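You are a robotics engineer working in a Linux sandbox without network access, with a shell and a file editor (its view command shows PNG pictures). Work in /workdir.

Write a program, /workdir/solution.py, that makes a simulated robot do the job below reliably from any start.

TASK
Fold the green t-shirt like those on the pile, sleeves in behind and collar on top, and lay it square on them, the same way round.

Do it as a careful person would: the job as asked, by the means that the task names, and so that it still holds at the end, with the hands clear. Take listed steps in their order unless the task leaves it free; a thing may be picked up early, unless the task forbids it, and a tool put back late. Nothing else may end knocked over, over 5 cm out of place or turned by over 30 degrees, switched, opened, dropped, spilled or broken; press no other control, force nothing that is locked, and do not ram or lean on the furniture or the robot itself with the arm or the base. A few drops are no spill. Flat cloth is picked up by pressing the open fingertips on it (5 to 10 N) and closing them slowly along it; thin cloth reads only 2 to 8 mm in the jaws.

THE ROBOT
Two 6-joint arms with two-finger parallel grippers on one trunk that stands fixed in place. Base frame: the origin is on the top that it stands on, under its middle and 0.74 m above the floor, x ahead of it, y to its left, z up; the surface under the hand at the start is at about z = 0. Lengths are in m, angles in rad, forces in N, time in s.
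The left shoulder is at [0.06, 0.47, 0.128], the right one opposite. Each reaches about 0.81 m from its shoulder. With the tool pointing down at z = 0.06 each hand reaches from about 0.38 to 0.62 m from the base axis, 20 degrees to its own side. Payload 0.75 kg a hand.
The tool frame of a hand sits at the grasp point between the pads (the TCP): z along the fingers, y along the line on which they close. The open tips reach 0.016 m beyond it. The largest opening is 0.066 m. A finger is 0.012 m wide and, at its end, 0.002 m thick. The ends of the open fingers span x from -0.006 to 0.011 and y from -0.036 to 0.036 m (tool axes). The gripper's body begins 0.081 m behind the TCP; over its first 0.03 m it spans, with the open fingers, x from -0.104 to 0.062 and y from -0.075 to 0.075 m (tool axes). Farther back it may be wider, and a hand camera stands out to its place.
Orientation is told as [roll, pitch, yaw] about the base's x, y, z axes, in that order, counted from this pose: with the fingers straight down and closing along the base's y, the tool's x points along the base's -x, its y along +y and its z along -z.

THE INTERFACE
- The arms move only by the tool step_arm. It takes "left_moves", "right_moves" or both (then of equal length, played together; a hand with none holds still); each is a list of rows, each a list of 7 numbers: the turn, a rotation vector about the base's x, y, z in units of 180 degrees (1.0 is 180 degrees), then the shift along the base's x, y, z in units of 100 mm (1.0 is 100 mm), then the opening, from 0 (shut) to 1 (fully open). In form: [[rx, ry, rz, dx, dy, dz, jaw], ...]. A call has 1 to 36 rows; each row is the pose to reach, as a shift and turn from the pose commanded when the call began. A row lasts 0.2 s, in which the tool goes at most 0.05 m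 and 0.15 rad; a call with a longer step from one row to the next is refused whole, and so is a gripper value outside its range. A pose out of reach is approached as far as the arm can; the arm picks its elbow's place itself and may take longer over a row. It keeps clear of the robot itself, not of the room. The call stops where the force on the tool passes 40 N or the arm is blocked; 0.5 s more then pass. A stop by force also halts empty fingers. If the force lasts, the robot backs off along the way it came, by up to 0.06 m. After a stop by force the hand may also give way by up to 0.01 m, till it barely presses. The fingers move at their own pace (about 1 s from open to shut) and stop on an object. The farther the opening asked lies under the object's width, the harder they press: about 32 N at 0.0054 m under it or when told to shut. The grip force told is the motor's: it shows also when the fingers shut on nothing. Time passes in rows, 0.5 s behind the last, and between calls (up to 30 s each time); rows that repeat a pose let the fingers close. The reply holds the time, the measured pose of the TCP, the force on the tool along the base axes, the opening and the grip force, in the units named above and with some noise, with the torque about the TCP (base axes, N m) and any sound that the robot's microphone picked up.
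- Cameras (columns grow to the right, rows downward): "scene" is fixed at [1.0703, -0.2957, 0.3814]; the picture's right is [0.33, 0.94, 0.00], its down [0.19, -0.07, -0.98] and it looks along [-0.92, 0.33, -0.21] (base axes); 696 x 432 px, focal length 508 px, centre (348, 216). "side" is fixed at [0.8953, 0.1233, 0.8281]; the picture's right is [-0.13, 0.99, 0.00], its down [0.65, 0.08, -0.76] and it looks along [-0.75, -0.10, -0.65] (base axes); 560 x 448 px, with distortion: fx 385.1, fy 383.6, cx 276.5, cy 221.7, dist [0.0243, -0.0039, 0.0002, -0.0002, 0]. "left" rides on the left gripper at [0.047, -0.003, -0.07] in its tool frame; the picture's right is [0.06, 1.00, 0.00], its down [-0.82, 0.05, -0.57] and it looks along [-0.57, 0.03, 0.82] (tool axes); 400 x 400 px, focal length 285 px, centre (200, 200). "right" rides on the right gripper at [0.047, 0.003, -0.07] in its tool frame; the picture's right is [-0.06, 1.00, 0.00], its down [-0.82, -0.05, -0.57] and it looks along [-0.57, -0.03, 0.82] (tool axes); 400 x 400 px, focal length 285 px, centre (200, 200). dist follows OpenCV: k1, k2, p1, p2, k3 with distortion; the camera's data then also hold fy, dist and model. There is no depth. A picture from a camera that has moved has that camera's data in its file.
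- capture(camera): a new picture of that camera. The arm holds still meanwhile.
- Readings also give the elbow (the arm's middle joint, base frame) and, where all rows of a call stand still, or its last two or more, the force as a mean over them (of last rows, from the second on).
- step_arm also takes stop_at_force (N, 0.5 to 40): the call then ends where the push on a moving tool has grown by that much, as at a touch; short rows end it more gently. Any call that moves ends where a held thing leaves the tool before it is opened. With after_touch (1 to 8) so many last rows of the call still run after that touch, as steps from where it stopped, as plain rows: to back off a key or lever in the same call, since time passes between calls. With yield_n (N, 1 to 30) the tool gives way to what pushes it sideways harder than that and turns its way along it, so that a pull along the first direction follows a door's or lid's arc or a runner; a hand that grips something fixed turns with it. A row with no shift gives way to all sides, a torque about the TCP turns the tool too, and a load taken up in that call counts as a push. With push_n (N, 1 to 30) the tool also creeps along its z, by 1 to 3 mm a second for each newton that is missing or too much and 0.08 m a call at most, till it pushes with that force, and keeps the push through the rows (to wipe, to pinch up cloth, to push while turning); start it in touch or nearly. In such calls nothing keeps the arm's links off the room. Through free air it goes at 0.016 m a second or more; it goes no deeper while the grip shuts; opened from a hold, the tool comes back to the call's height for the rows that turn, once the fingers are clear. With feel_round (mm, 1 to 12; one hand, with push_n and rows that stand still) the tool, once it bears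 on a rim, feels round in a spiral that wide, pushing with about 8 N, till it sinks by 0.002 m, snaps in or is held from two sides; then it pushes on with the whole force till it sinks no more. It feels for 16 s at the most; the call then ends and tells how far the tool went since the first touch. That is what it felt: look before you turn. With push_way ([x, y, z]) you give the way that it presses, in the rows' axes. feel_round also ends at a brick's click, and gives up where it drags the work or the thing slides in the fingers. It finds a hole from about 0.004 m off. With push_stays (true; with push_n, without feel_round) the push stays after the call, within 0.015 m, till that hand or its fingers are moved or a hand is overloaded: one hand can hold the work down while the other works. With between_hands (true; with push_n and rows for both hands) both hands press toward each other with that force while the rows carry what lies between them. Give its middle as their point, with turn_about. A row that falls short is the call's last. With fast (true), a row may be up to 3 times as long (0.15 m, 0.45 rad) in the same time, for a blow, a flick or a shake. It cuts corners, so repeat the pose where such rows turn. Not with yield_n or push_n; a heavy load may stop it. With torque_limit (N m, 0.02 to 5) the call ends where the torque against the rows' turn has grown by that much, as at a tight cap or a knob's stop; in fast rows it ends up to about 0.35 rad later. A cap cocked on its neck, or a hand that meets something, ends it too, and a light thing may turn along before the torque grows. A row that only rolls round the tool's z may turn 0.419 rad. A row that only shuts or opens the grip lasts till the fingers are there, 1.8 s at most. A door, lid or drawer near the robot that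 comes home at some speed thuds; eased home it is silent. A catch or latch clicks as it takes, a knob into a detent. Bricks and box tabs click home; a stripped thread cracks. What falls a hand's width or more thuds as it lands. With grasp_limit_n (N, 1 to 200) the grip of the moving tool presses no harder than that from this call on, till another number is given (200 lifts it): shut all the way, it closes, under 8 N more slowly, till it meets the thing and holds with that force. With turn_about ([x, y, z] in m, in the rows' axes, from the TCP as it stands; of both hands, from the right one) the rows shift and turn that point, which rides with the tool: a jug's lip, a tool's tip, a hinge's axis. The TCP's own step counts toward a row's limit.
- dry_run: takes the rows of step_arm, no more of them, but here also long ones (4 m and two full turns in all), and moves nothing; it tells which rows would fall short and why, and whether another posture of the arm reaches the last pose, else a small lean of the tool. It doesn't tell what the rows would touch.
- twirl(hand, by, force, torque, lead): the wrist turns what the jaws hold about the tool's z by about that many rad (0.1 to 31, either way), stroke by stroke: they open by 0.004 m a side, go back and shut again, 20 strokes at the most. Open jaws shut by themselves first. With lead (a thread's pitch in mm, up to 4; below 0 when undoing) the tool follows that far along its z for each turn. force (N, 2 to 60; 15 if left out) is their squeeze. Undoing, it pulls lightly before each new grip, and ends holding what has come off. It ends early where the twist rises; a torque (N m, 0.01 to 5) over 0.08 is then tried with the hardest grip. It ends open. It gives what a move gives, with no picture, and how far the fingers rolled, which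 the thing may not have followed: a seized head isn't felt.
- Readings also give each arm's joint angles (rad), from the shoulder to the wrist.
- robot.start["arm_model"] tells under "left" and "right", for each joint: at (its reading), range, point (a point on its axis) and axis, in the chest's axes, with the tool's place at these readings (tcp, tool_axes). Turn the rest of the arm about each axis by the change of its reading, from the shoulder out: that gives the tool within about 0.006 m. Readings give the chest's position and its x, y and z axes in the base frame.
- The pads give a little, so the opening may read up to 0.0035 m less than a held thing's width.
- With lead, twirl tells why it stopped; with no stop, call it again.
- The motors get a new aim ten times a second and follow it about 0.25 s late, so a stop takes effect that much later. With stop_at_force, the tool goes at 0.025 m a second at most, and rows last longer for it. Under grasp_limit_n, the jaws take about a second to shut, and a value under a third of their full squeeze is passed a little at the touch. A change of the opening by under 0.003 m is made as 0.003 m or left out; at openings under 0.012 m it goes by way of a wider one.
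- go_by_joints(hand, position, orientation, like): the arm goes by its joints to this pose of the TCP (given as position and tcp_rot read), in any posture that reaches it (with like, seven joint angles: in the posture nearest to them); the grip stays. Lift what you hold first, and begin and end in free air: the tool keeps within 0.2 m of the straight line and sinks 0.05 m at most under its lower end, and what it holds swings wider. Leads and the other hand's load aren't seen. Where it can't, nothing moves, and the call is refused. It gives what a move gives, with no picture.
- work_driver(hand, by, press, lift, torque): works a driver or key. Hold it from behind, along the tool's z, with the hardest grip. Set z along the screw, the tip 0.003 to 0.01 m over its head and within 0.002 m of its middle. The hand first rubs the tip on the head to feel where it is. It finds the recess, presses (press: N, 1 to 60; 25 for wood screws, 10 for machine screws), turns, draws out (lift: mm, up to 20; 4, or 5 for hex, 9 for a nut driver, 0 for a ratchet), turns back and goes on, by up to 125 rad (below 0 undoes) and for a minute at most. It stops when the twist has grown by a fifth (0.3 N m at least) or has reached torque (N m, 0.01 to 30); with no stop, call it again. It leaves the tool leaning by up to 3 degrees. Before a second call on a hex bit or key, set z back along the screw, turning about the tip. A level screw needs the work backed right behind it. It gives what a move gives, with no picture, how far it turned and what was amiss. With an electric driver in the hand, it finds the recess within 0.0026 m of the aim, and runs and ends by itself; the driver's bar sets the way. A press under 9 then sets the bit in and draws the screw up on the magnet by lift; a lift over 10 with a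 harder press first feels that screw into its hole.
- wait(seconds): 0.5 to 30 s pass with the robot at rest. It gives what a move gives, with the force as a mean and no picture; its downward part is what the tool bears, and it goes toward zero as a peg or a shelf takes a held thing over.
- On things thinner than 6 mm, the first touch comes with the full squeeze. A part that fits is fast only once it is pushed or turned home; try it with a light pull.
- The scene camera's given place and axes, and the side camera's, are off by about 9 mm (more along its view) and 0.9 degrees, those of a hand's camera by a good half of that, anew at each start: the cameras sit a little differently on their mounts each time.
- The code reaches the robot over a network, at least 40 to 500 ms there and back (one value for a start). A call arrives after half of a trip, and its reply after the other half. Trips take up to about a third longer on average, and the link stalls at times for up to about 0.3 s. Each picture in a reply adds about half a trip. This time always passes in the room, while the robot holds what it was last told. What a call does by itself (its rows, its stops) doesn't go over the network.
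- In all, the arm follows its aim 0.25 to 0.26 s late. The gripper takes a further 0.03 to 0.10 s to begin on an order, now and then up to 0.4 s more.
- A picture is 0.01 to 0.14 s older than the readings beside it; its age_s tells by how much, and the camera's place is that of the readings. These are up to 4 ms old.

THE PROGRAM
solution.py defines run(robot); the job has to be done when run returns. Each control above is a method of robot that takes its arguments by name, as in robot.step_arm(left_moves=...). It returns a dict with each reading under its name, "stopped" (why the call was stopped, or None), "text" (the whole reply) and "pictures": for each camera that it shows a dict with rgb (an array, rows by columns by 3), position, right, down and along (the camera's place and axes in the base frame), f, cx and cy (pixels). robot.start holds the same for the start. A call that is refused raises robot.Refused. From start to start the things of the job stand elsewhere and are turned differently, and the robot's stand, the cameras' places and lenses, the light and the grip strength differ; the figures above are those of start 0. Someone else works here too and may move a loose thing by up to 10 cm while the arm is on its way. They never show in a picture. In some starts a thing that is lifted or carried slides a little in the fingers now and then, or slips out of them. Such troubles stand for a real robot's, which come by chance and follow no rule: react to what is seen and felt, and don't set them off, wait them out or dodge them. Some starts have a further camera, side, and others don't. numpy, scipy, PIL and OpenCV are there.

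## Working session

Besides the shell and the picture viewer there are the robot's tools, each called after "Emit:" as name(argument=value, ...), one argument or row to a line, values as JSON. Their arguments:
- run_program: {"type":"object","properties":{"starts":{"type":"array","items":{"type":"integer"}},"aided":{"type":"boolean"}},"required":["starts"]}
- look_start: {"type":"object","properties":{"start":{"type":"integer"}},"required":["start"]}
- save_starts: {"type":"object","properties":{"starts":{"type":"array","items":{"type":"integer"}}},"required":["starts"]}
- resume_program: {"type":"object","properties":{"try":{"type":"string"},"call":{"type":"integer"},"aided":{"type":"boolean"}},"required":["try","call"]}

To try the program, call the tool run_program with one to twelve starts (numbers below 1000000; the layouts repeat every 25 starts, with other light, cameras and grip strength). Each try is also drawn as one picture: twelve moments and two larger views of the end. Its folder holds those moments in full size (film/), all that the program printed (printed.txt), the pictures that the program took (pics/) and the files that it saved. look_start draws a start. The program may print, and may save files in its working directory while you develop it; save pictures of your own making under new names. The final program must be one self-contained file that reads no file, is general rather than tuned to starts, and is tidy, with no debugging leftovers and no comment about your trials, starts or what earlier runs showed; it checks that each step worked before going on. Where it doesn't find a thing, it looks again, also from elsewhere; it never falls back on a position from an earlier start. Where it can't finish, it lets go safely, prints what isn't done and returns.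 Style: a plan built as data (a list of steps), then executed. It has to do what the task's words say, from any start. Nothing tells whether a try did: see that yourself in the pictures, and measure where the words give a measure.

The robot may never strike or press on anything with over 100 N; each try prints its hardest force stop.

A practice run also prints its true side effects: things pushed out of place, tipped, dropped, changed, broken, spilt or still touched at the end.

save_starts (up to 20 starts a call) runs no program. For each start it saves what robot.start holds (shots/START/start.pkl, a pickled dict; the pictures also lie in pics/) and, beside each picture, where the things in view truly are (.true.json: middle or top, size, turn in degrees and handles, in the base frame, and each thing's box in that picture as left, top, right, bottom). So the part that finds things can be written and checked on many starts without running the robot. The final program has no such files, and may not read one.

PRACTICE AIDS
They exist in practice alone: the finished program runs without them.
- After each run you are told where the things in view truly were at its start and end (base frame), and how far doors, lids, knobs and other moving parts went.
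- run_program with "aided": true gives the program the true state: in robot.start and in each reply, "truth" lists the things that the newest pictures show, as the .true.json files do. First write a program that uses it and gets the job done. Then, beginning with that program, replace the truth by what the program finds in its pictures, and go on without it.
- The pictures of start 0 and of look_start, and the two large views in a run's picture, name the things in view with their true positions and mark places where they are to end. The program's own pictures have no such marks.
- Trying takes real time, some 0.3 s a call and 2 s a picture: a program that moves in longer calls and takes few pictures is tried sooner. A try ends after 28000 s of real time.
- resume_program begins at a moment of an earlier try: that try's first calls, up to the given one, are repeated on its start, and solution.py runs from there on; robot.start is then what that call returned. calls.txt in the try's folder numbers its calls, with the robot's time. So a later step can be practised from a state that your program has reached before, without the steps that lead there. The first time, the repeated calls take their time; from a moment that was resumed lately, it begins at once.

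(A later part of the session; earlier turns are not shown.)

```bash
cd /workdir; ls; ls src dev; wc -l src/*.py; cat dev/mk.sh
```

```text
dev
mont.py
old
pics
runs
shots
solution.py
src
start0
tmp
dev:
base.py
c1.py
cal1.py
cal2.py
cal3.py
common.py
e1.py
e2.py
e3.py
e4.py
e5.py
e6.py
e7.py
e8.py
err.py
harness.py
kin.py
lib.py
mk.sh
mock.py
mock2.py
mockrun.py
mont.py
pics.py
r1.py
r2.py
r3.py
r4.py
r5.py
r6.py
r7.py
res.py
rv.py
sheet.py
surv.py
surv2.py
sv.py
t1.py
t10.py
t11.py
t12.py
t13.py
t14.py
t15.py
t16.py
t17.py
t18.py
t19.py
t2.py
t20.py
t21.py
t22.py
t23.py
t3.py
t4.py
t5.py
t6.py
t7.py
t8.py
t9.py
v1.py

src:
a_kin.py
b_cam.py
c_rig.py
d_setup.py
e_see.py
f_hands.py
g_pile.py
h_unfold.py
i_fold.py
j_plan.py
  202 src/a_kin.py
  135 src/b_cam.py
  108 src/c_rig.py
   32 src/d_setup.py
  176 src/e_see.py
  176 src/f_hands.py
  137 src/g_pile.py
  143 src/h_unfold.py
  144 src/i_fold.py
  120 src/j_plan.py
 1373 total
#!/bin/bash
cd /workdir && cat src/[a-y]_*.py dev/harness.py "$@" > solution.py && python -c "import ast;ast.parse(open('solution.py').read())" && python -m pyflakes solution.py 2>/dev/null | grep -v "unused\|redefin" ; date
```

```bash
cd /workdir; cat src/a*.py src/b*.py
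```

```text
import heapq
import itertools
import math
import re
from collections import namedtuple

import cv2
import numpy as np
from scipy import ndimage
from scipy.interpolate import interp1d
from scipy.optimize import least_squares
from scipy.spatial.transform import Rotation

# ---------------------------------------------------------------- kinematics

HANDS = ("left", "right")
SIDE = {"left": 1.0, "right": -1.0}
SHOULDER = {h: np.array([0.06, 0.47 * SIDE[h], 0.128]) for h in HANDS}
JOINT_SIGNS = {"left": np.array([-1, 1, 1, -1, 1, -1]), "right": np.ones(6)}
UPPER_ARM, ELBOW_SET, FOREARM, WRIST_TO_TCP = 0.3059, 0.1974, 0.3, 0.2
JOINT_LOW = np.array([-3.0, -1.75, 0.2, -2.9, 0.25, -2.97])
JOINT_HIGH = np.array([3.0, 1.19, 2.9, 2.9, 2.15, 2.97])
FINGERS_DOWN = np.diag([-1.0, 1.0, -1.0])
CAMERA_IN_TOOL, CAMERA_TILT = np.array([0.047, 0.0, -0.07]), 0.609
TIP, MAX_GAP, STRETCHED = 0.016, 0.066, 0.596


class Trouble(Exception):
    """A step did not work out."""


class Miss(Trouble):
    """A pinch caught nothing; the cloth still lies as it did."""


def turn(vector):
    return Rotation.from_rotvec(vector).as_matrix()


def turn_of(matrix):
    return Rotation.from_matrix(matrix).as_rotvec()


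def rot_y(a):
    c, s = math.cos(a), math.sin(a)
    return np.array([[c, 0, s], [0, 1, 0], [-s, 0, c]])


def rot_z(a):
    c, s = math.cos(a), math.sin(a)
    return np.array([[c, -s, 0], [s, c, 0], [0, 0, 1]])


def wrap(a):
    return (a + math.pi) % (2 * math.pi) - math.pi


def norm(v):
    return float(np.linalg.norm(v))


def unit(v):
    return np.asarray(v, float) / max(norm(v), 1e-9)


def heading(v):
    return math.atan2(v[1], v[0])


def towards(a):
    return np.array([math.cos(a), math.sin(a)])


def left_of(v):
    return np.array([-v[1], v[0]])


def axes_2d(angle):
    """Rows: the way of this heading, and the way to its left."""
    return np.array([towards(angle), left_of(towards(angle))])


def at(xy, z):
    return np.array([xy[0], xy[1], z])


def forward(hand, q):
    """Tool position and axes at these joint angles."""
    waist = rot_z(q[0])
    forearm = waist @ rot_y(q[1] + q[2])
    axes = forearm @ rot_z(q[3]) @ rot_y(q[4]) @ rot_z(q[5])
    elbow = SHOULDER[hand] + UPPER_ARM * (waist @ rot_y(q[1] + ELBOW_SET))[:, 2]
    return elbow + FOREARM * forearm[:, 2] + WRIST_TO_TCP * axes[:, 2], axes


def inverse(hand, position, axes):
    """Joint angles for a tool pose; the arm is taken as stretched where the pose is too far."""
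    w = position - WRIST_TO_TCP * axes[:, 2] - SHOULDER[hand]
    d = np.clip(norm(w), 0.05, UPPER_ARM + FOREARM - 1e-6)
    lean = math.atan2(norm(w[:2]), w[2])
    upper = lean - math.acos((UPPER_ARM ** 2 + d * d - FOREARM ** 2) / (2 * UPPER_ARM * d))
    fore = lean + math.acos((FOREARM ** 2 + d * d - UPPER_ARM ** 2) / (2 * FOREARM * d))
    m = (rot_z(heading(w)) @ rot_y(fore)).T @ axes
    return np.array([heading(w), upper - ELBOW_SET, fore - upper + ELBOW_SET, math.atan2(m[1, 2], m[0, 2]),
                     math.acos(np.clip(m[2, 2], -1, 1)), math.atan2(m[2, 1], -m[2, 0])])


def within_limits(q):
    return bool(np.all(q > JOINT_LOW) and np.all(q < JOINT_HIGH)) and q[2] > 0.55


def outward(hand, position):
    return heading(position[:2] - SHOULDER[hand][:2])


# A pose is one vector: the TCP's place, the lean of the fingers (the way that they point off
# the plumb line, in rad), the yaw (at 0 the jaws close along y) and the opening in m.
Z, LEAN, YAW, GAP = 2, slice(3, 5), 5, 6


def axes_of(pose):
    return turn([pose[4], -pose[3], 0.0]) @ rot_z(pose[YAW]) @ FINGERS_DOWN


def pose_of(hand, position, axes, gap):
    lean = unit(axes[:2, 2]) * math.acos(np.clip(-axes[2, 2], -1, 1))
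    yaw = heading((turn([-lean[1], lean[0], 0.0]) @ axes @ FINGERS_DOWN)[:, 0])
    out = outward(hand, position)
    return np.r_[position, lean, out + wrap(yaw - out), gap]


def changed(pose, xy=None, z=None, gap=None):
    pose = pose.copy()
    for index, value in ((slice(0, 2), xy), (Z, z), (GAP, gap)):
        if value is not None:
            pose[index] = value
    return pose


def reachable(hand, pose):
    clear_of_base = norm(pose[:2] - SHOULDER[hand][:2]) > 0.19
    return clear_of_base and within_limits(inverse(hand, pose[:3], axes_of(pose)))


def fitted(hand, pose):
    """The pose, with the fingers leaning away from the shoulder as much more as it takes to get there;
    where no lean is enough, it is drawn in toward the shoulder. The yaw is kept within the wrist's range."""
    pose = pose.copy()
    leans = pose[LEAN] + np.arange(0.0, 1.7, 0.01)[:, None] * towards(outward(hand, pose))
    angles = np.linalg.norm(leans, axis=1, keepdims=True)
    fingers = np.hstack([leans * np.sinc(angles / math.pi), -np.cos(angles)])
    for _ in range(60):
        wrists = pose[:3] - WRIST_TO_TCP * fingers - SHOULDER[hand]
        far, level = np.linalg.norm(wrists, axis=1), np.linalg.norm(wrists[:, :2], axis=1)
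        fore = np.arctan2(level, wrists[:, 2]) + np.arccos(
            np.clip((FOREARM ** 2 + far ** 2 - UPPER_ARM ** 2) / (2 * FOREARM * far), -1, 1))
        bend = np.arccos(np.clip(np.sin(fore) * (wrists[:, :2] * fingers[:, :2]).sum(1) / level
                                 + np.cos(fore) * fingers[:, 2], -1, 1))
        good = (far < STRETCHED) & (bend < JOINT_HIGH[4])
        if good.any():
            pose[LEAN] = leans[good.argmax()]
            break
        pose[:3] -= 0.005 * unit(pose[:3] - SHOULDER[hand])
    plain = np.r_[pose[:YAW], outward(hand, pose), 0.0]
    middle = plain[YAW] + inverse(hand, pose[:3], axes_of(plain))[5]
    pose[YAW] = np.clip(pose[YAW], middle - JOINT_HIGH[5], middle + JOINT_HIGH[5])
    return pose


def fingertips(tip, lean, yaw, gap=0.0):
    """The pose that has the middle between the fingertips at `tip`."""
    pose = np.r_[tip, lean, yaw, gap]
    pose[:3] -= TIP * axes_of(pose)[:, 2]
    return pose


def tip_of(pose):
    return pose[:3] + TIP * axes_of(pose)[:, 2]


def nearest_yaw(yaw, near):
    """The jaws look the same after half a turn."""
    return yaw + math.pi * round((near - yaw) / math.pi)


def looking(hand, camera, target, roll, tilt=CAMERA_TILT):
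    """A pose that aims the hand's camera from there at the target, with the wrist near that roll; or None.
    A larger tilt puts the target lower in the picture, where the fingers are farther apart."""
    along = unit(at(target, 0.0) - camera)
    s, c = math.sin(tilt), math.cos(tilt)
    options = []
    for angle in np.radians(np.arange(0, 360, 6)):
        down = at(towards(angle), 0.0)
        down = unit(down - along * (along @ down))
        z, x = c * along - s * down, -s * along - c * down
        axes = np.column_stack([x, np.cross(z, x), z])
        position = camera - axes @ CAMERA_IN_TOOL
        q = inverse(hand, position, axes)
        pose = pose_of(hand, position, axes, MAX_GAP)
        if within_limits(q) and abs(q[3]) < 1.4 and (pose[YAW] - outward(hand, position)) * q[5] < 1.0:
            options.append((abs(q[5] - roll), pose))
    return min(options, key=lambda option: option[0])[1] if options else None


# ------------------------------------------------- hand cameras, calibration

# How far an arm may be off: six joint zeros, then the camera mount's turn and shift.
ERROR_SCALE = np.array([0.02, 0.008, 0.008, 0.06, 0.025, 0.05, 0.008, 0.008, 0.008, 0.004, 0.004, 0.004])
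# What the open fingers hide in a hand camera's picture, as shares of its size.
FINGER_OUTLINES = ([(0, 0.4), (0.27, 0.325), (0.3, 0.42), (0.13, 1), (0, 1)],
                   [(1, 0.4), (0.7, 0.32), (0.68, 0.42), (0.87, 1), (1, 1)])


class View:
    """A hand camera's picture and where it was taken from."""

    def __init__(self, hand, picture, joints):
        self.hand, self.joints, self.rgb = hand, joints, np.asarray(picture["rgb"])
        self.focal, self.centre = picture["f"], np.array([picture["cx"], picture["cy"]]) - 0.5
        tool, tool_axes = forward(hand, joints)
        self.mount = tool_axes.T @ (np.asarray(picture["position"]) - tool)
        self.mount_axes = tool_axes.T @ np.column_stack([picture[k] for k in ("right", "down", "along")])
        self.clear = np.full(self.rgb.shape[:2], 255, np.uint8)
        for outline in FINGER_OUTLINES:
            cv2.fillPoly(self.clear, [np.int32(np.array(outline) * self.clear.shape[::-1])], 0)
        self.correct(np.zeros(12))

    def correct(self, error):
        tool, tool_axes = forward(self.hand, self.joints + error[:6])
        self.position = tool + tool_axes @ (self.mount + error[9:])
        self.axes = tool_axes @ turn(error[6:9]) @ self.mount_axes
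        return self

    def project(self, points):
        local = (points - self.position) @ self.axes
        depth = local[..., 2:]
        return np.where(depth > 0.02, self.centre + self.focal * local[..., :2] / np.maximum(depth, 0.02), -99.0)

    def rays(self, pixels):
        """Directions of these pixels in the camera's own axes."""
        d = np.column_stack([(pixels - self.centre) / self.focal, np.ones(len(pixels))])
        return d / np.linalg.norm(d, axis=1, keepdims=True)


class Grid:
    """A raster on a level plane, seen from above: x grows to the right, y with the row."""

    def __init__(self, low, high, cell):
        self.low, self.cell = np.array(low, float), cell
        self.xy = np.stack(np.meshgrid(np.arange(low[0], high[0], cell), np.arange(low[1], high[1], cell)), -1)
        self.shape = self.xy.shape[:2]

    def points(self, z):
        return np.dstack([self.xy, np.full(self.shape, z)])

    def metres(self, pixels):
        return self.low + np.asarray(pixels, float) * self.cell

    def pixels(self, xy):
        return (np.asarray(xy) - self.low) / self.cell

    def warp(self, view, z):
        """The picture laid on the plane at height z, and where it shows anything of it."""
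        uv = view.project(self.points(z)).astype(np.float32)
        return (cv2.remap(view.rgb, uv, None, cv2.INTER_LINEAR, borderMode=cv2.BORDER_REPLICATE),
                cv2.remap(view.clear, uv, None, cv2.INTER_NEAREST) > 0)


def landmarks(view, grid, z=0.03):
    """Upright SIFT features of the picture as seen from above: places, rays and descriptors."""
    rgb, seen = grid.warp(view, z)
    seen &= np.linalg.norm(grid.points(z) - view.position, axis=-1) < 0.85
    grey = np.uint8(255 * (cv2.cvtColor(rgb, cv2.COLOR_RGB2GRAY) / 255) ** 0.7)
    grey = cv2.GaussianBlur(grey, (0, 0), 1.0)
    sift = cv2.SIFT_create(nfeatures=900, contrastThreshold=0.018)
    found = sift.detect(grey, cv2.erode(np.uint8(seen), np.ones((9, 9), np.uint8)))
    found = list({(round(k.pt[0]), round(k.pt[1])): k for k in found if k.size > 3.5}.values())
    if len(found) < 6:
        return None
    for k in found:
        k.angle = 0
    found, described = sift.compute(grey, found)
    xy = grid.metres([k.pt for k in found])
    rays = view.rays(view.project(np.column_stack([xy, np.full(len(xy), z)])))
    return xy, rays, np.sqrt(described / (described.sum(1, keepdims=True) + 1e-6))


def pair_up(first, second):
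    """Rays to the features that two pictures share."""
    (xy1, rays1, words1), (xy2, rays2, words2) = first, second
    cost = np.sqrt(np.maximum(0, 2 - 2 * words1 @ words2.T))
    cost[np.linalg.norm(xy1[:, None] - xy2[None], axis=-1) > 0.17] = 2
    best, own = cost.argmin(1), np.arange(len(xy1))
    two = np.partition(cost, 1, axis=1)
    good = (two[:, 0] < 0.75 * two[:, 1]) & (two[:, 0] < 0.42) & (cost.argmin(0)[best] == own)
    a, b = own[good], best[good]
    if len(a) >= 6:
        affine, agree = cv2.estimateAffine2D(xy1[a] * 1000, xy2[b] * 1000, ransacReprojThreshold=9)
        if affine is not None and agree.sum() >= 6:
            return np.hstack([rays1[a], rays2[b]])[agree[:, 0] > 0]
    return np.zeros((0, 6))


def calibrate(views):
    """Each arm's errors, from making the rays to shared features meet; also how many rays do meet per arm."""
    grid = Grid((-0.15, -0.72), (0.8, 0.72), 0.0014)
    marks = [landmarks(view, grid) for view in views]
    pairs = [(i, j, *rays) for i, j in itertools.combinations(range(len(views)), 2)
             if marks[i] and marks[j] for rays in pair_up(marks[i], marks[j])]
    if len(pairs) < 30:
        return {hand: np.zeros(12) for hand in HANDS}, 0
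    pairs = np.array(pairs)
    first, second = pairs[:, 0].astype(int), pairs[:, 1].astype(int)

    def errors(x):
        return dict(zip(HANDS, x.reshape(2, 12) * ERROR_SCALE))

    def misses(x):
        error = errors(x)
        axes = np.array([view.correct(error[view.hand]).axes for view in views])
        places = np.array([view.position for view in views])
        a = np.einsum("nij,nj->ni", axes[first], pairs[:, 2:5])
        b = np.einsum("nij,nj->ni", axes[second], pairs[:, 5:8])
        base = places[second] - places[first]
        scale = np.sqrt((np.cross(base, a) ** 2).sum(1) + (np.cross(base, b) ** 2).sum(1)) + 1e-6
        return (base * np.cross(a, b)).sum(1) / scale * views[0].focal

    def softened(x, pixels):
        miss = misses(x)
        return np.r_[np.sign(miss) * pixels * np.sqrt(np.log1p((miss / pixels) ** 2)), 2.0 * x]

    x = np.zeros(24)
    for pixels in (8.0, 3.0, 1.0):
        x = least_squares(softened, x, args=(pixels,), diff_step=None, ftol=1e-4, max_nfev=30).x
    met = np.abs(misses(x)) < 1.5
    hands = np.array([view.hand for view in views])
    return errors(x), min(int((met & ((hands[first] == h) | (hands[second] == h))).sum()) for h in HANDS)
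```

```bash
cd /workdir; cat src/c*.py src/d*.py src/e*.py
```

```text
# -------------------------------------------------------------------- motion

QUICK, BRISK, STEADY, GENTLE, SLOW = 0.12, 0.07, 0.04, 0.025, 0.015


class Rig:
    """Both arms, driven in true (calibrated) poses."""

    def __init__(self, robot):
        self.robot, self.reading = robot, robot.start
        self.error = {hand: np.zeros(12) for hand in HANDS}
        self.aim = {}
        for hand in HANDS:
            gap = self.gap(hand)
            self.aim[hand] = pose_of(hand, *self.read(hand), gap if gap > 0.015 else 0.0)

    def read(self, hand):
        """The tool's place and axes as the motors tell them."""
        return (np.array(self.reading[hand + "_position"], float),
                Rotation.from_euler("xyz", self.reading[hand + "_tcp_rot"]).as_matrix() @ FINGERS_DOWN)

    def joints(self, hand):
        return np.delete(np.array(self.reading[hand + "_joint angles"], float), 2) * JOINT_SIGNS[hand]

    def gap(self, hand):
        return self.reading[hand + "_finger_gap"]

    def shifted(self, hand, position, axes, sign):
        """A read pose turned into the true one (sign 1), or the other way (sign -1)."""
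        q = inverse(hand, position, axes)
        (p0, r0), (p1, r1) = forward(hand, q), forward(hand, q + sign * self.error[hand][:6])
        return position + p1 - p0, r1 @ r0.T @ axes

    def order(self, hand, pose):
        return self.shifted(hand, pose[:3], axes_of(pose), -1)

    def where(self, hand):
        """The pose that the hand has truly got to."""
        return pose_of(hand, *self.shifted(hand, *self.read(hand), 1), self.aim[hand][GAP])

    def set_error(self, error):
        orders = {hand: self.order(hand, self.aim[hand]) for hand in HANDS}
        self.error = error
        for hand in HANDS:
            self.aim[hand] = pose_of(hand, *self.shifted(hand, *orders[hand], 1), self.aim[hand][GAP])

    def play(self, rows, loaded=False, **options):
        """Run through these poses, one to a row; returns the number of the row that ended the call early, or 0."""
        for first in range(0, len(next(iter(rows.values()))), 36):
            moves = {}
            for hand, poses in rows.items():
                origin, origin_axes = self.order(hand, self.aim[hand])
                moves[hand + "_moves"] = []
                for pose in poses[first:first + 36]:
                    position, axes = self.order(hand, pose)
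                    row = np.r_[turn_of(axes @ origin_axes.T) / math.pi, (position - origin) * 10,
                                np.clip(pose[GAP] / MAX_GAP, 0, 1)]
                    moves[hand + "_moves"].append(row.tolist())
            self.reading = self.robot.step_arm(**moves, **options)
            ended = self.reading["stopped"] or next((key for key in self.reading if " hand " in key), None)
            number = int(next(iter(re.findall(r"row (\d+)", ended)), 1)) if ended else 36
            for hand, poses in rows.items():
                self.aim[hand] = poses[first:first + number][-1].copy()
                if ended or "push_n" in options:
                    self.aim[hand] = self.where(hand)
            if ended:
                return first + number
        if not loaded:
            for hand in rows:
                self.aim[hand][:GAP] += 0.4 * np.clip(self.where(hand) - self.aim[hand], -0.03, 0.03)[:GAP]
        return 0

    def rows(self, tracks, pace):
        """Cut the legs between poses into rows that the joints can follow, with both hands in step."""
        rows, last = [], np.array([self.aim[hand] for hand in tracks])
        for goals, step in zip(zip(*tracks.values()), itertools.cycle(np.atleast_1d(pace))):
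            end = np.array(list(map(fitted, tracks, goals)))
            poses = np.array([last] + [list(map(fitted, tracks, pair)) for pair in np.linspace(last, end, 17)[1:]])
            joints = [[inverse(hand, pose[:3], axes_of(pose)) for hand, pose in zip(tracks, pair)] for pair in poses]
            spans = np.diff(poses, axis=0)
            efforts = np.max([np.linalg.norm(spans[..., :3], axis=-1),
                              (np.linalg.norm(spans[..., LEAN], axis=-1) + np.abs(spans[..., YAW])) / 3,
                              np.abs(wrap(np.diff(joints, axis=0))).max(-1) / (3.0 + 0.06 / step)], axis=(0, 2))
            done = np.r_[0.0, np.cumsum(efforts + 1e-9)]
            rows += list(interp1d(done, poses, axis=0)(np.linspace(0, done[-1], 1 + math.ceil(done[-1] / step))[1:]))
            last = end
        return dict(zip(tracks, np.swapaxes(rows, 0, 1)))

    def move(self, tracks, pace=STEADY, loaded=False):
        """Go through each hand's poses in straight legs; pace is one length of row, or one for each leg.
        Where an arm falls short, or its own haste reads as a force, the rest is done slowly."""
        for _ in range(4):
            fast, rows = np.max(pace) > STEADY + 0.006, self.rows(tracks, pace)
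            ended = self.play(rows, loaded, **({"fast": True} if fast else {}))
            stopped = self.reading["stopped"]
            if stopped and not (fast and "force" in stopped):
                raise Trouble(stopped)
            tracks, pace = {hand: [*poses[ended:], poses[-1]] for hand, poses in rows.items()}, STEADY
            if not ended or all(norm(poses[0][:3] - self.aim[hand][:3]) < 0.012 and len(poses) == 1
                                for hand, poses in tracks.items()):
                return
        raise Trouble("an arm could not get where it had to go")

    def look(self, hand):
        picture = self.robot.capture(camera=hand)["pictures"][hand]
        return View(hand, picture, self.joints(hand)).correct(self.error[hand])


# Calibration views for the left hand (the right one mirrors them): camera, aim on the table, wrist roll.
INNER_VIEWS = [((0.30, 0.14, 0.55), (0.30, -0.05), -2.8), ((0.42, 0.15, 0.40), (0.28, 0.05), -1.9),
               ((0.22, 0.12, 0.42), (0.22, 0.0), -1.0), ((0.24, 0.16, 0.36), (0.38, 0.0), 0.0),
               ((0.36, 0.20, 0.45), (0.36, 0.12), 1.0), ((0.28, 0.10, 0.38), (0.15, 0.02), 1.9),
               ((0.42, 0.18, 0.52), (0.36, 0.05), 2.8)]
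OUTER_VIEWS = [((0.36, 0.42, 0.52), (0.36, 0.36), -2.6), ((0.45, 0.40, 0.38), (0.40, 0.45), -1.5),
               ((0.30, 0.48, 0.36), (0.42, 0.38), -0.5), ((0.30, 0.36, 0.36), (0.42, 0.42), 0.5),
               ((0.42, 0.50, 0.40), (0.34, 0.30), 1.5), ((0.40, 0.36, 0.50), (0.42, 0.42), 2.4),
               ((0.30, 0.40, 0.55), (0.25, 0.15), 2.8)]


def view_pose(hand, camera, target, roll):
    s = SIDE[hand]
    return looking(hand, np.array(camera) * [1, s, 1], np.array(target) * [1, s], roll * s)


def home(hand, gap=MAX_GAP):
    return np.array([0.33, 0.44 * SIDE[hand], 0.28, 0.0, 0.0, 0.0, gap])


def tour(rig):
    rig.move({hand: [home(hand)] for hand in HANDS}, 0.09)
    stops = list(zip(INNER_VIEWS, OUTER_VIEWS[::-1]))
    stops += [(outer, inner) for inner, outer in stops[::-1]]
    views = []
    for stop in stops:
        poses = {hand: view_pose(hand, *spot) for hand, spot in zip(HANDS, stop)}
        rig.move({hand: [poses[hand]] * 3 for hand in HANDS}, 0.09)
        views += [rig.look(hand) for hand in HANDS]
    return views


# ---------------------------------------------------------- seeing the cloth

TABLE_GRID = Grid((-0.05, -0.72), (0.84, 0.72), 0.002)
GREEN, YELLOW, ORANGE, BARE, ANY = range(5)
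PILE_HEIGHT, PILE_HALF = 0.042, np.array([0.1145, 0.0945])
# The flat shirt: hem to collar, and half of the body's and of the collar's width.
SHIRT_LENGTH, BODY_HALF, COLLAR_HALF = 0.42, 0.152, 0.047


def tones(rgb):
    """Logarithms of red over green and blue over green, and of the brightness."""
    logs = np.log(cv2.GaussianBlur(rgb.astype(np.float32), (0, 0), 0.8) + 4)
    return logs[..., 0] - logs[..., 1], logs[..., 2] - logs[..., 1], logs[..., 1]


def sort_colours(rgb):
    """Masks of the green cloth, the yellow print, the pile's orange and the bare top in a hand camera's picture."""
    red, blue, light = tones(rgb)
    warm = (red > -0.05) & (red < 0.33) & (blue < -0.08) & (blue > -0.55) & (light > 4.2)
    table = [np.median(t[warm]) if warm.sum() > 2000 else usual
             for t, usual in ((red, 0.12), (blue, -0.25), (light, 5.1))]
    margin = np.interp(light, (4.8, 5.45), (0.27, 0.13))  # colours pale in bright light
    red, blue, light = red - table[0], blue - table[1], light - table[2]
    green = (red < -margin) & (blue + 0.55 * red < 0.08) & (light > -2.6)
    yellow = (blue < -0.45) & (red > -0.15) & (red < 0.3) & (light > -1.2)
    orange = ~yellow & (red > 0.19) & (blue < -0.12) & (light > -2.0)
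    return green, yellow, orange, ~green & ~yellow & ~orange & (light > -1.05), np.ones_like(green)


def votes(views, z):
    """For each colour and each cell of the level z, how many pictures show the cell in that colour."""
    counts = np.zeros((5, *TABLE_GRID.shape))
    for view in views:
        uv = view.project(TABLE_GRID.points(z)).astype(np.float32)
        for count, mask in zip(counts, sort_colours(view.rgb)):
            count += cv2.remap(np.float32(mask & (view.clear > 0)), uv, None, cv2.INTER_LINEAR) > 0.5
    return counts


def disc(radius):
    return cv2.getStructuringElement(cv2.MORPH_ELLIPSE, (2 * radius + 1, 2 * radius + 1))


def patch(mask, weight):
    """The connected part of the mask that holds the most weight, without its holes."""
    mask = cv2.morphologyEx(np.uint8(mask), cv2.MORPH_CLOSE, disc(2))
    labels, count = ndimage.label(cv2.morphologyEx(mask, cv2.MORPH_OPEN, disc(1)))
    weights = np.bincount(labels.ravel(), weight.ravel(), count + 1)[1:]
    return ndimage.binary_fill_holes(labels == 1 + weights.argmax()) if count and weights.max() > 0 else labels < 0


class Footprint:
    """Cloth of these colours with its outline on the level z, put together from several pictures."""

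    def __init__(self, views, z=0.006, colours=(GREEN,)):
        counts, grid = votes(views, z), TABLE_GRID
        own = counts[list(colours)].sum(0)
        mask = patch(2 * (own + counts[YELLOW]) > counts[:ANY].sum(0), own > 0)
        self.views, self.points, self.emblem = views, grid.xy[mask], grid.xy[mask & (counts[YELLOW] > own)]
        self.area, self.emblem_area = len(self.points) * grid.cell ** 2, len(self.emblem) * grid.cell ** 2
        self.found = self.area > 0.004
        hidden = grid.xy[(cv2.dilate(np.uint8(mask), disc(2)) > 0) & (counts[ANY] == 0)]
        self.whole = self.found and len(hidden) < 20
        if self.found:
            self.centre, self.unseen = self.points.mean(0), hidden[len(hidden) // 2] if len(hidden) else None
            contour = max(cv2.findContours(np.uint8(mask), cv2.RETR_EXTERNAL, cv2.CHAIN_APPROX_NONE)[0], key=len)
            self.outline = grid.metres(contour[:, 0])

    def tip(self, scores):
        """The best-scoring point of the outline, and the way from it into the cloth."""
        point = self.outline[np.argmax(scores)]
        return point, unit(self.points[np.linalg.norm(self.points - point, axis=1) < 0.05].mean(0) - point)

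    def hem(self, depth=0.12, rough=0.0, spread=180):
        """The end that looks most like the lower edge of a flat body, within so many degrees of a rough heading: its
        two corners, the way from it up the body, and the share by which the cloth there differs from a rectangle."""
        points, cell, width = self.points[::3], 3 * TABLE_GRID.cell ** 2, 2 * BODY_HALF
        options = []
        for angle in rough + np.radians(np.arange(-spread, spread, 2)):
            u, v = axes_2d(angle) @ points.T
            end = np.sort(u)[round(0.01 * width / cell)] - 0.01
            band = u < end + depth
            middle = np.median(v[band])
            inside = (band & (u > end) & (np.abs(v - middle) < BODY_HALF)).sum()
            options.append((1 + (band.sum() - 2 * inside) * cell / (width * depth), angle, end, middle))
        misfit, angle, end, middle = min(options)
        u, v = axes_2d(angle) @ self.outline.T
        corners = [self.outline[np.argmax(side * v - u + (np.hypot(u - end, v - middle - side * BODY_HALF) < 0.08))]
                   for side in (1, -1)]
        return corners, towards(angle), misfit

    def collar(self, up, middle):
        """The middle between the collar's two points at the end that `up` leads to, looked for near the line
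        through `middle`."""
        u, v = axes_2d(heading(up)) @ (self.outline - middle).T
        across = np.arange(-0.13, 0.13, 0.001)
        top = ndimage.gaussian_filter1d([u[np.abs(v - a) < 0.002].max(initial=u.min()) for a in across], 1.5)
        tries = np.arange(-0.05, 0.05, 0.001)[:, None]
        outer, points, inner = (np.interp(tries + share * COLLAR_HALF * np.array([1, -1]), across, top)
                                for share in (1.45, 0.95, 0.4))
        dips = np.minimum(points - inner, 0.012).sum(1) + 0.5 * np.minimum(points - outer, 0.008).sum(1)
        best = np.argmax(ndimage.gaussian_filter1d(dips, 2.0) + 0.2 * points.min(1))
        return middle + points[best].mean() * up + tries[best] * left_of(up)

    def box(self, rough):
        """The rectangle that holds nearly all of the cloth: its place (x, y, a heading near the rough one),
        half its length and width, and how far any cloth sticks out of it."""
        boxes = []
        for angle in rough + np.radians(np.arange(-35, 35, 0.5)):
            low, high = np.percentile(self.points[::3] @ axes_2d(angle).T, (1.5, 98.5), axis=0)
            boxes.append((np.r_[(low + high) / 2 @ axes_2d(angle), angle], (high - low) / 2 / 0.97))
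        place, half = min(boxes, key=lambda box: box[1].prod())
        return place, half, (np.abs(within(place, self.outline)) - half).max()


def within(place, points):
    """The points in the axes of a place (x, y, heading)."""
    return (points - place[:2]) @ axes_2d(place[2]).T


class Layout:
    """The axes of the shirt as it lies flat: from the middle of its collar, u points up the body and v across."""

    def __init__(self, shirt, collar, hem):
        self.shirt, self.collar, self.hem = shirt, collar, hem
        self.length, self.up = norm(collar - hem), unit(collar - hem)
        self.place, self.across = np.r_[collar, heading(self.up)], left_of(self.up)
        self.u, self.v = within(self.place, shirt.outline).T

    def point(self, u, v):
        return self.collar + u * self.up + v * self.across

    def hand(self, side):
        """The hand on the side where v has this sign."""
        return "left" if side * self.across[1] > 0 else "right"

    def edge(self, side, u, band=0.01):
        """How far out the cloth reaches on one side, about the level u."""
        return (side * self.v[np.abs(self.u - u) < band]).max(initial=0.0)

    def top(self, v):
        return self.u[np.abs(self.v - v) < 0.003].max(initial=-self.length)

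    def bottom(self, v):
        return self.u[np.abs(self.v - v) < 0.003].min(initial=0.0)

    def is_open(self):
        """Whether the whole body lies spread out, however the sleeves may lie."""
        edges = np.array([[self.edge(side, u) for side in (1, -1)] for u in (-0.23, -0.27, -0.32)])
        return (abs(self.length - SHIRT_LENGTH) < 0.055 and np.abs(edges - BODY_HALF).max() < 0.035
                and edges.sum(1).min() > 0.265 and min(self.edge(side, -0.12) for side in (1, -1)) > 0.125)


def flat_layout(shirt):
    corners, up, _ = shirt.hem()
    hem = np.mean(corners, axis=0)
    return Layout(shirt, shirt.collar(up, hem), hem)


def half_layout(shirt, facing):
    """The axes of the shirt when it is folded in half, its collar roughly facing that way; the fold is its hem."""
    corners, up, _ = shirt.hem(0.04, heading(facing), 20)
    fold = np.mean(corners, axis=0)
    fold += up * np.percentile((shirt.points - fold) @ up, 0.5)
    return Layout(shirt, shirt.collar(up, fold), fold)


def parcel_layout(shirt, facing):
    """The axes of the folded shirt: along its edges, and through the print on its chest."""
    if shirt.emblem_area < 0.001:
        raise Trouble("the shirt's front is not on top")
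    place, half, _ = shirt.box(heading(facing))
    middle = place[:2] + within(place, shirt.emblem.mean(0))[1] * left_of(towards(place[2]))
    return Layout(shirt, middle + half[0] * towards(place[2]), middle - half[0] * towards(place[2]))
```

```bash
cd /workdir; cat src/f*.py src/g*.py
```

```text
# ------------------------------------------------------ looking and pinching

SURVEY_VIEW = ((0.34, 0.18, 0.57), (0.35, 0.07), 2.9)
SEARCH_SPOTS = [(x, y * side) for x, y in ((0.35, 0.35), (0.55, 0.2), (0.2, 0.2), (0.5, 0.5)) for side in (1, -1)]


def other(hand):
    return HANDS[1 - HANDS.index(hand)]


def free_hands(rig):
    return [hand for hand in HANDS if rig.aim[hand][GAP] > 0]


def nearest(hands, xy):
    return min(hands, key=lambda hand: norm(xy - SHOULDER[hand][:2]))


def rise(rig, hands, z=0.13):
    """Take the hands that are near the table straight up, without haste."""
    low = [hand for hand in hands if rig.aim[hand][Z] < z - 0.02]
    if low:
        rig.move({hand: [changed(rig.aim[hand], z=z)] for hand in low})


def park(rig, *hands):
    """Take these hands out of the way, unless they hold the shirt."""
    away = [hand for hand in free_hands(rig) if hand in hands and norm(rig.aim[hand][:3] - home(hand)[:3]) > 0.05]
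    if away:
        rise(rig, away)
        rig.move({h: [changed(rig.aim[h], z=max(rig.aim[h][Z], 0.25)), home(h)] for h in away}, QUICK)


def survey(rig):
    """A picture from each hand of the table between the arms."""
    rise(rig, HANDS)
    rig.move({hand: [view_pose(hand, *SURVEY_VIEW)] * 2 for hand in HANDS}, QUICK)
    return [rig.look(hand) for hand in HANDS]


def overlook(rig, xy):
    """A picture of this place from above, or from as nearly above it as a free hand can get."""
    hand = nearest(free_hands(rig), xy)
    back = unit(SHOULDER[hand][:2] - xy)
    poses = (looking(hand, at(xy + pull * back, 0.53), xy, 2.8 * SIDE[hand], 0.8) for pull in np.arange(0, 0.6, 0.04))
    pose = next((pose for pose in poses if pose is not None), None)
    if pose is not None:
        if SIDE[hand] * (pose[1] - rig.aim[other(hand)][1]) < 0.3:
            park(rig, other(hand))
        rise(rig, [hand], 0.19)
        rig.move({hand: [pose] * 2}, QUICK)
    return rig.look(hand)


def search(rig, views, z, colours=(GREEN,)):
    """The footprint of cloth in these pictures; looks from other places too until all of it has been seen."""
    cloth = Footprint(views, z, colours)
    for spot in np.array(SEARCH_SPOTS):
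        if cloth.whole:
            break
        spot = (cloth.centre + cloth.unseen) / 2 if cloth.found else spot
        cloth = Footprint(cloth.views + [overlook(rig, spot)], z, colours)
    if not cloth.found:
        raise Trouble("cannot see the " + ("pile" if ORANGE in colours else "green shirt"))
    return cloth


def pinch_pose(hand, xy, closing, gap, z=0.0, to_turn=0.0):
    """Fingertips on the level z about xy, closing as nearly that way as they can, with room in the wrist to turn
    by so much afterwards; and a cost for the compromise."""
    out = outward(hand, xy)
    wanted = nearest_yaw(heading(closing) + math.pi / 2, out - to_turn / 2)
    options = [(math.inf, None)]
    for swing in (0.0, 0.2, -0.2, 0.4, -0.4, 0.6, -0.6, 0.9, -0.9, 1.2, -1.2):
        along = towards(nearest_yaw(wanted + swing, out))
        for lean in np.arange(0.0, 0.8, 0.05):
            pose = fingertips(at(xy, z), lean * along, wanted + swing, gap)
            if reachable(hand, pose) and reachable(hand, changed(pose, z=z + 0.05)):
                options.append((abs(swing) + 0.7 * lean, pose))
                break
    return min(options, key=lambda option: option[0])


def best_pinch(xy, closing, gap, z=0.0):
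    """The hand that pinches best there, and its pose."""
    options = {hand: pinch_pose(hand, xy, closing, gap, z) for hand in HANDS}
    hand = min(HANDS, key=lambda h: options[h][0] + 0.3 * norm(xy - SHOULDER[h][:2]))
    return hand, options[hand][1]


def mirror_twist(closing, crease):
    """How far a wrist must turn for its jaws to become their own mirror image about the crease."""
    return -wrap(2 * (heading(closing) - heading(crease)))


def jaw_line(pose):
    return towards(pose[YAW] + math.pi / 2)


def pinch(rig, poses):
    """Press the open fingertips on the cloth and close them slowly along it."""
    if any(pose is None for pose in poses.values()):
        raise Trouble("the cloth is out of reach")
    park(rig, *(hand for hand in HANDS if hand not in poses))
    rise(rig, poses)
    rig.move({h: [changed(p, p[:2] + (0.0, 0.07 * SIDE[h]), p[Z] + 0.15), changed(p, z=p[Z] + 0.06),
                  changed(p, z=p[Z] + 0.035)] for h, p in poses.items()}, (QUICK, STEADY, GENTLE))
    rig.move({h: [changed(p, z=p[Z] + 0.004)] for h, p in poses.items()}, SLOW, loaded=True)
    rig.play({h: [rig.aim[h]] * 4 + [changed(rig.aim[h], gap=0.0)] for h in poses}, push_n=7)
    for _ in range(2):
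        if any(rig.gap(hand) > 0.02 for hand in poses):
            rig.play({h: [changed(rig.aim[h], gap=0.0)] for h in poses}, loaded=True)
    for hand in poses:
        rig.aim[hand][GAP] = 0.0
    if any(rig.gap(hand) < 0.001 for hand in poses):
        raise Miss("the fingers shut on nothing")


def let_go(rig, ways, gap=0.03):
    """Open these hands, and draw each one its way out of the cloth."""
    rig.play({hand: [changed(rig.aim[hand], gap=gap)] for hand in ways}, loaded=True)
    rig.move({h: [changed(rig.aim[h], rig.aim[h][:2] + way, rig.aim[h][Z] + 0.015, gap)] for h, way in ways.items()},
             GENTLE, loaded=True)


def release(rig):
    """Set down whatever the hands still hold, and lift them clear."""
    shut = [hand for hand in HANDS if rig.aim[hand][GAP] < 0.015]
    try:
        high = [hand for hand in shut if rig.gap(hand) > 0.001 and rig.aim[hand][Z] > 0.16]
        if high:
            rig.move({hand: [changed(rig.aim[hand], z=0.14)] for hand in high})
    finally:
        if shut:
            let_go(rig, {hand: np.zeros(2) for hand in shut}, 0.04)
        rise(rig, HANDS)


def upright(position, yaw):
    """A pose with shut fingers that point down."""
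    return np.r_[position, 0.0, 0.0, yaw, 0.0]


class Bar:
    """Both hands holding the cloth, their fingertips moved like the ends of a level bar that comes to point along
    `line` (from the right hand to the left one). Each wrist turns with the bar, and by its twist on top of that;
    each hand leans toward the other by its slant."""

    def __init__(self, rig, line, twists=(0.0, 0.0), slants=(0.0, 0.0)):
        self.rig, self.line = rig, line
        self.twists, self.slants = dict(zip(HANDS, twists)), dict(zip(HANDS, slants))
        self.yaws = {hand: rig.aim[hand][YAW] for hand in HANDS}
        left, right = self.ends()
        self.middle, self.width = (left + right) / 2, norm(left - right)
        self.spin = wrap(heading(line) - heading(left - right))

    def ends(self):
        return [tip_of(self.rig.where(hand))[:2] for hand in HANDS]

    def pose(self, hand, middle, z, share=1.0, lean=np.zeros(2)):
        way = SIDE[hand] * towards(heading(self.line) - (1 - share) * self.spin)
        tip, yaw = at(middle + self.width / 2 * way, z), self.yaws[hand] + share * (self.spin + self.twists[hand])
        return fingertips(tip, fitted(hand, fingertips(tip, lean - self.slants[hand] * way, yaw))[LEAN], yaw)

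    def go(self, stops, pace, loaded=True):
        self.rig.move({hand: [self.pose(hand, *stop) for stop in stops] for hand in HANDS}, pace, loaded)

    def hoist(self, middle, z):
        self.go([(self.middle, 0.065, 0.0), ((self.middle + middle) / 2, 0.025 + 0.6 * z, 0.5), (middle, z)],
                (STEADY, BRISK, BRISK), loaded=False)

    def tension(self):
        forces = np.subtract(self.rig.reading["right_force"], self.rig.reading["left_force"])
        return forces[:2] @ self.line / 2


# ---------------------------------------------------------- sliding the pile
# Only one arm reaches the pile where it stands, and it takes two to lay a folded shirt on it. So the pile is
# pushed between the arms and back again. Its place is a vector: x, y and the heading of its collar end.

PUSH_LEANS = (0.35, 0.45, 0.25, 0.55, 0.15, 0.05)
PUSH_LENGTHS = (0.03, 0.06, 0.1, 0.14, 0.17, 0.2, 0.23, 0.28, 0.34, 0.42)
PUSH_BENDS = (0.0, -0.8, 0.8, -1.8, 1.8, -2.8, 2.8)
PUSH_HEIGHT, SLANT, SPIN_ARM, RUN_UP = 0.014, 0.12, 0.112, 0.035
PUSH_SCATTER = np.array([0.01, 0.012, 0.1])
POLE = np.zeros(2)
FIXTURES = np.array([centre + radius * towards(a) for a in np.arange(0, 6.28, 0.2) for centre, radius in
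                     ((POLE, 0.06), (SHOULDER["left"][:2], 0.115), (SHOULDER["right"][:2], 0.115))])


def see_pile(rig, views, stacked, rough=None):
    """The pile's place, and its footprint. Its collar end is the one away from the print, if not roughly known."""
    pile = search(rig, views, *((PILE_HEIGHT + 0.016, (GREEN, ORANGE)) if stacked else (PILE_HEIGHT - 0.004, (ORANGE,))))
    if not 0.6 < pile.area / (4 * PILE_HALF.prod()) < 1.6 or rough is None and pile.emblem_area < 0.0004:
        raise Trouble("cannot make out the pile")
    return pile.box(heading(pile.centre - pile.emblem.mean(0)) if rough is None else rough)[0], pile


def follow_pile(job, expected):
    job.pile = see_pile(job.rig, [overlook(job.rig, expected[:2])], job.stacked, expected[2])[0]


def push_for(start, goal):
    """How two fingertips slide the pile along the arc from start to goal: the face's inward heading and the spot
    on it, in the pile's axes, and what the push costs; None if the pile would not follow."""
    spin, dx, dy = wrap(goal[2] - start[2]), goal[0] - start[0], goal[1] - start[1]
    length, way = math.hypot(dx, dy), math.atan2(dy, dx) - start[2] - spin / 2
    face = round(way / (math.pi / 2)) % 4
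    slant = wrap(way - face * math.pi / 2)
    depth, half = PILE_HALF[face % 2], PILE_HALF[1 - face % 2]
    offset = -(SPIN_ARM ** 2 * spin / max(length, 1e-6) + depth * math.sin(slant)) / math.cos(slant)
    if abs(slant) > SLANT or abs(spin) > length / 0.3 or abs(offset) > (0.012 if face == 2 else half - 0.055):
        return None
    inward = face * math.pi / 2
    cost = 0.25 + length * (1 + 1.5 * abs(slant)) + 0.3 * abs(spin)
    return inward, np.array([-depth, offset]) @ axes_2d(inward), cost


def arc_places(start, goal, count):
    spin = wrap(goal[2] - start[2])
    chords = [share * np.sinc(share * spin / (2 * math.pi)) / np.sinc(spin / (2 * math.pi))
              * (goal[:2] - start[:2]) @ axes_2d((share - 1) * spin / 2) for share in np.linspace(0, 1, count)]
    return [np.r_[start[:2] + chord, start[2] + share * spin] for chord, share in zip(chords, np.linspace(0, 1, count))]


def clearance(place, obstacles):
    return (np.abs(within(place, obstacles)) - PILE_HALF).max(1).min()


def push_track(start, goal, obstacles, hands):
    """The hand, the poses (with a run-up) and the last direction of that push; None if it is blocked or out of reach."""
    inward, spot, _ = push_for(start, goal)
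    places = arc_places(start, goal, 3 + int(norm(goal[:2] - start[:2]) / 0.05))
    if min(clearance(place, obstacles) for place in places) < min(0.01, clearance(start, obstacles) - 0.002):
        return None
    places.insert(0, start)
    ways = [towards(place[2] + inward) for place in places]
    tips = [place[:2] + spot @ axes_2d(place[2]) for place in places]
    tips[0] = tips[0] - RUN_UP * ways[0]
    if np.linalg.norm(obstacles - tips[0], axis=1).min() < 0.05 or min(norm(tip - POLE) for tip in tips) < 0.16:
        return None
    for lean, hand in itertools.product(PUSH_LEANS, sorted(hands, key=lambda h: norm(tips[0] - SHOULDER[h][:2]))):
        yaw = nearest_yaw(heading(ways[0]), outward(hand, (tips[0] + tips[-1]) / 2))
        if lean > 0.4 and towards(yaw) @ ways[0] < 0 or max(norm(tip - SHOULDER[hand][:2]) for tip in tips) > 0.7:
            continue
        poses = [fingertips(at(tip, PUSH_HEIGHT), lean * way, yaw + wrap(heading(way) - heading(ways[0])), MAX_GAP)
                 for tip, way in zip(tips, ways)]
        if all(reachable(hand, pose) for pose in [changed(poses[0], z=0.07)] + poses):
            return hand, poses, ways[-1]
    return None


def offset_of(place, goal):
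    return np.abs(np.r_[place[:2] - goal[:2], wrap(place[2] - goal[2])])


def first_push(start, goal, slack, obstacles, hands):
    """Where the first push leads on the cheapest route found to within `slack` of the goal."""
    ends = [goal + 0.95 * slack * corner for corner in itertools.product((0, -1, 1), repeat=3)]
    queue, visited, order = [(0.0, 0, 0.0, [start])], set(), itertools.count(1)
    while queue and len(visited) < 2500:
        _, _, cost, route = heapq.heappop(queue)
        place = route[-1]
        cell, arrived = tuple(np.round(place / (0.02, 0.02, 0.12))), np.all(offset_of(place, goal) < slack)
        if cell in visited and not arrived or len(route) > 1 and not push_track(*route[-2:], obstacles, hands):
            continue
        if arrived:
            return route[1]
        visited.add(cell)
        squares = [np.r_[place[:2] + length * towards(place[2] + (face * math.pi + bend * length) / 2),
                         place[2] + bend * length]
                   for face, length, bend in itertools.product(range(4), PUSH_LENGTHS, PUSH_BENDS)]
        for number, stop in enumerate(ends + squares):
            push, left = push_for(place, stop), offset_of(stop, goal)
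            if push:
                to_come = 2.5 * norm(left[:2]) + 0.4 * left[2] + 0.3 * (number >= len(ends))
                heapq.heappush(queue, (cost + push[-1] + to_come, next(order), cost + push[-1], route + [stop]))
    raise Trouble("found no way to slide the pile")


def shove(rig, hand, poses, way):
    """One push; where the fingers are held up on the way, it just ends there."""
    park(rig, other(hand))
    rise(rig, [hand], 0.19)
    rig.move({hand: [changed(poses[0], z=0.21), changed(poses[0], z=0.055)]}, (QUICK, STEADY))
    rig.move({hand: poses[:1]}, SLOW)
    rig.play(rig.rows({hand: poses[1:]}, 0.02), loaded=True)
    clear = changed(rig.aim[hand], rig.aim[hand][:2] - RUN_UP * way, rig.aim[hand][Z] + 0.01)
    rig.move({hand: [clear, changed(clear, z=0.19)]})


def slide_pile(job, goal, slack, obstacles):
    """Push the pile until it is seen within `slack` of the goal, give or take the scatter of a push."""
    hands = free_hands(job.rig)
    for _ in range(12):
        if np.all(offset_of(job.pile, goal) < slack + PUSH_SCATTER):
            return
        stop = first_push(job.pile, goal, slack, obstacles, hands)
        job.pile_moved = True
        shove(job.rig, *push_track(job.pile, stop, obstacles, hands))
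        follow_pile(job, stop)
    raise Trouble("the pile does not go where it is pushed")


def send_pile_home(job, obstacles=FIXTURES):
    """Slide the pile to where it stood, erring away from the arm's base."""
    goal = job.pile_home.copy()
    while clearance(goal, FIXTURES) < 0.016:
        goal[:2] += 0.002 * unit(goal[:2] - SHOULDER[nearest(HANDS, goal[:2])][:2])
    slide_pile(job, goal, np.array([0.01, 0.01, 0.12]), obstacles)
    job.pile_moved = False
```

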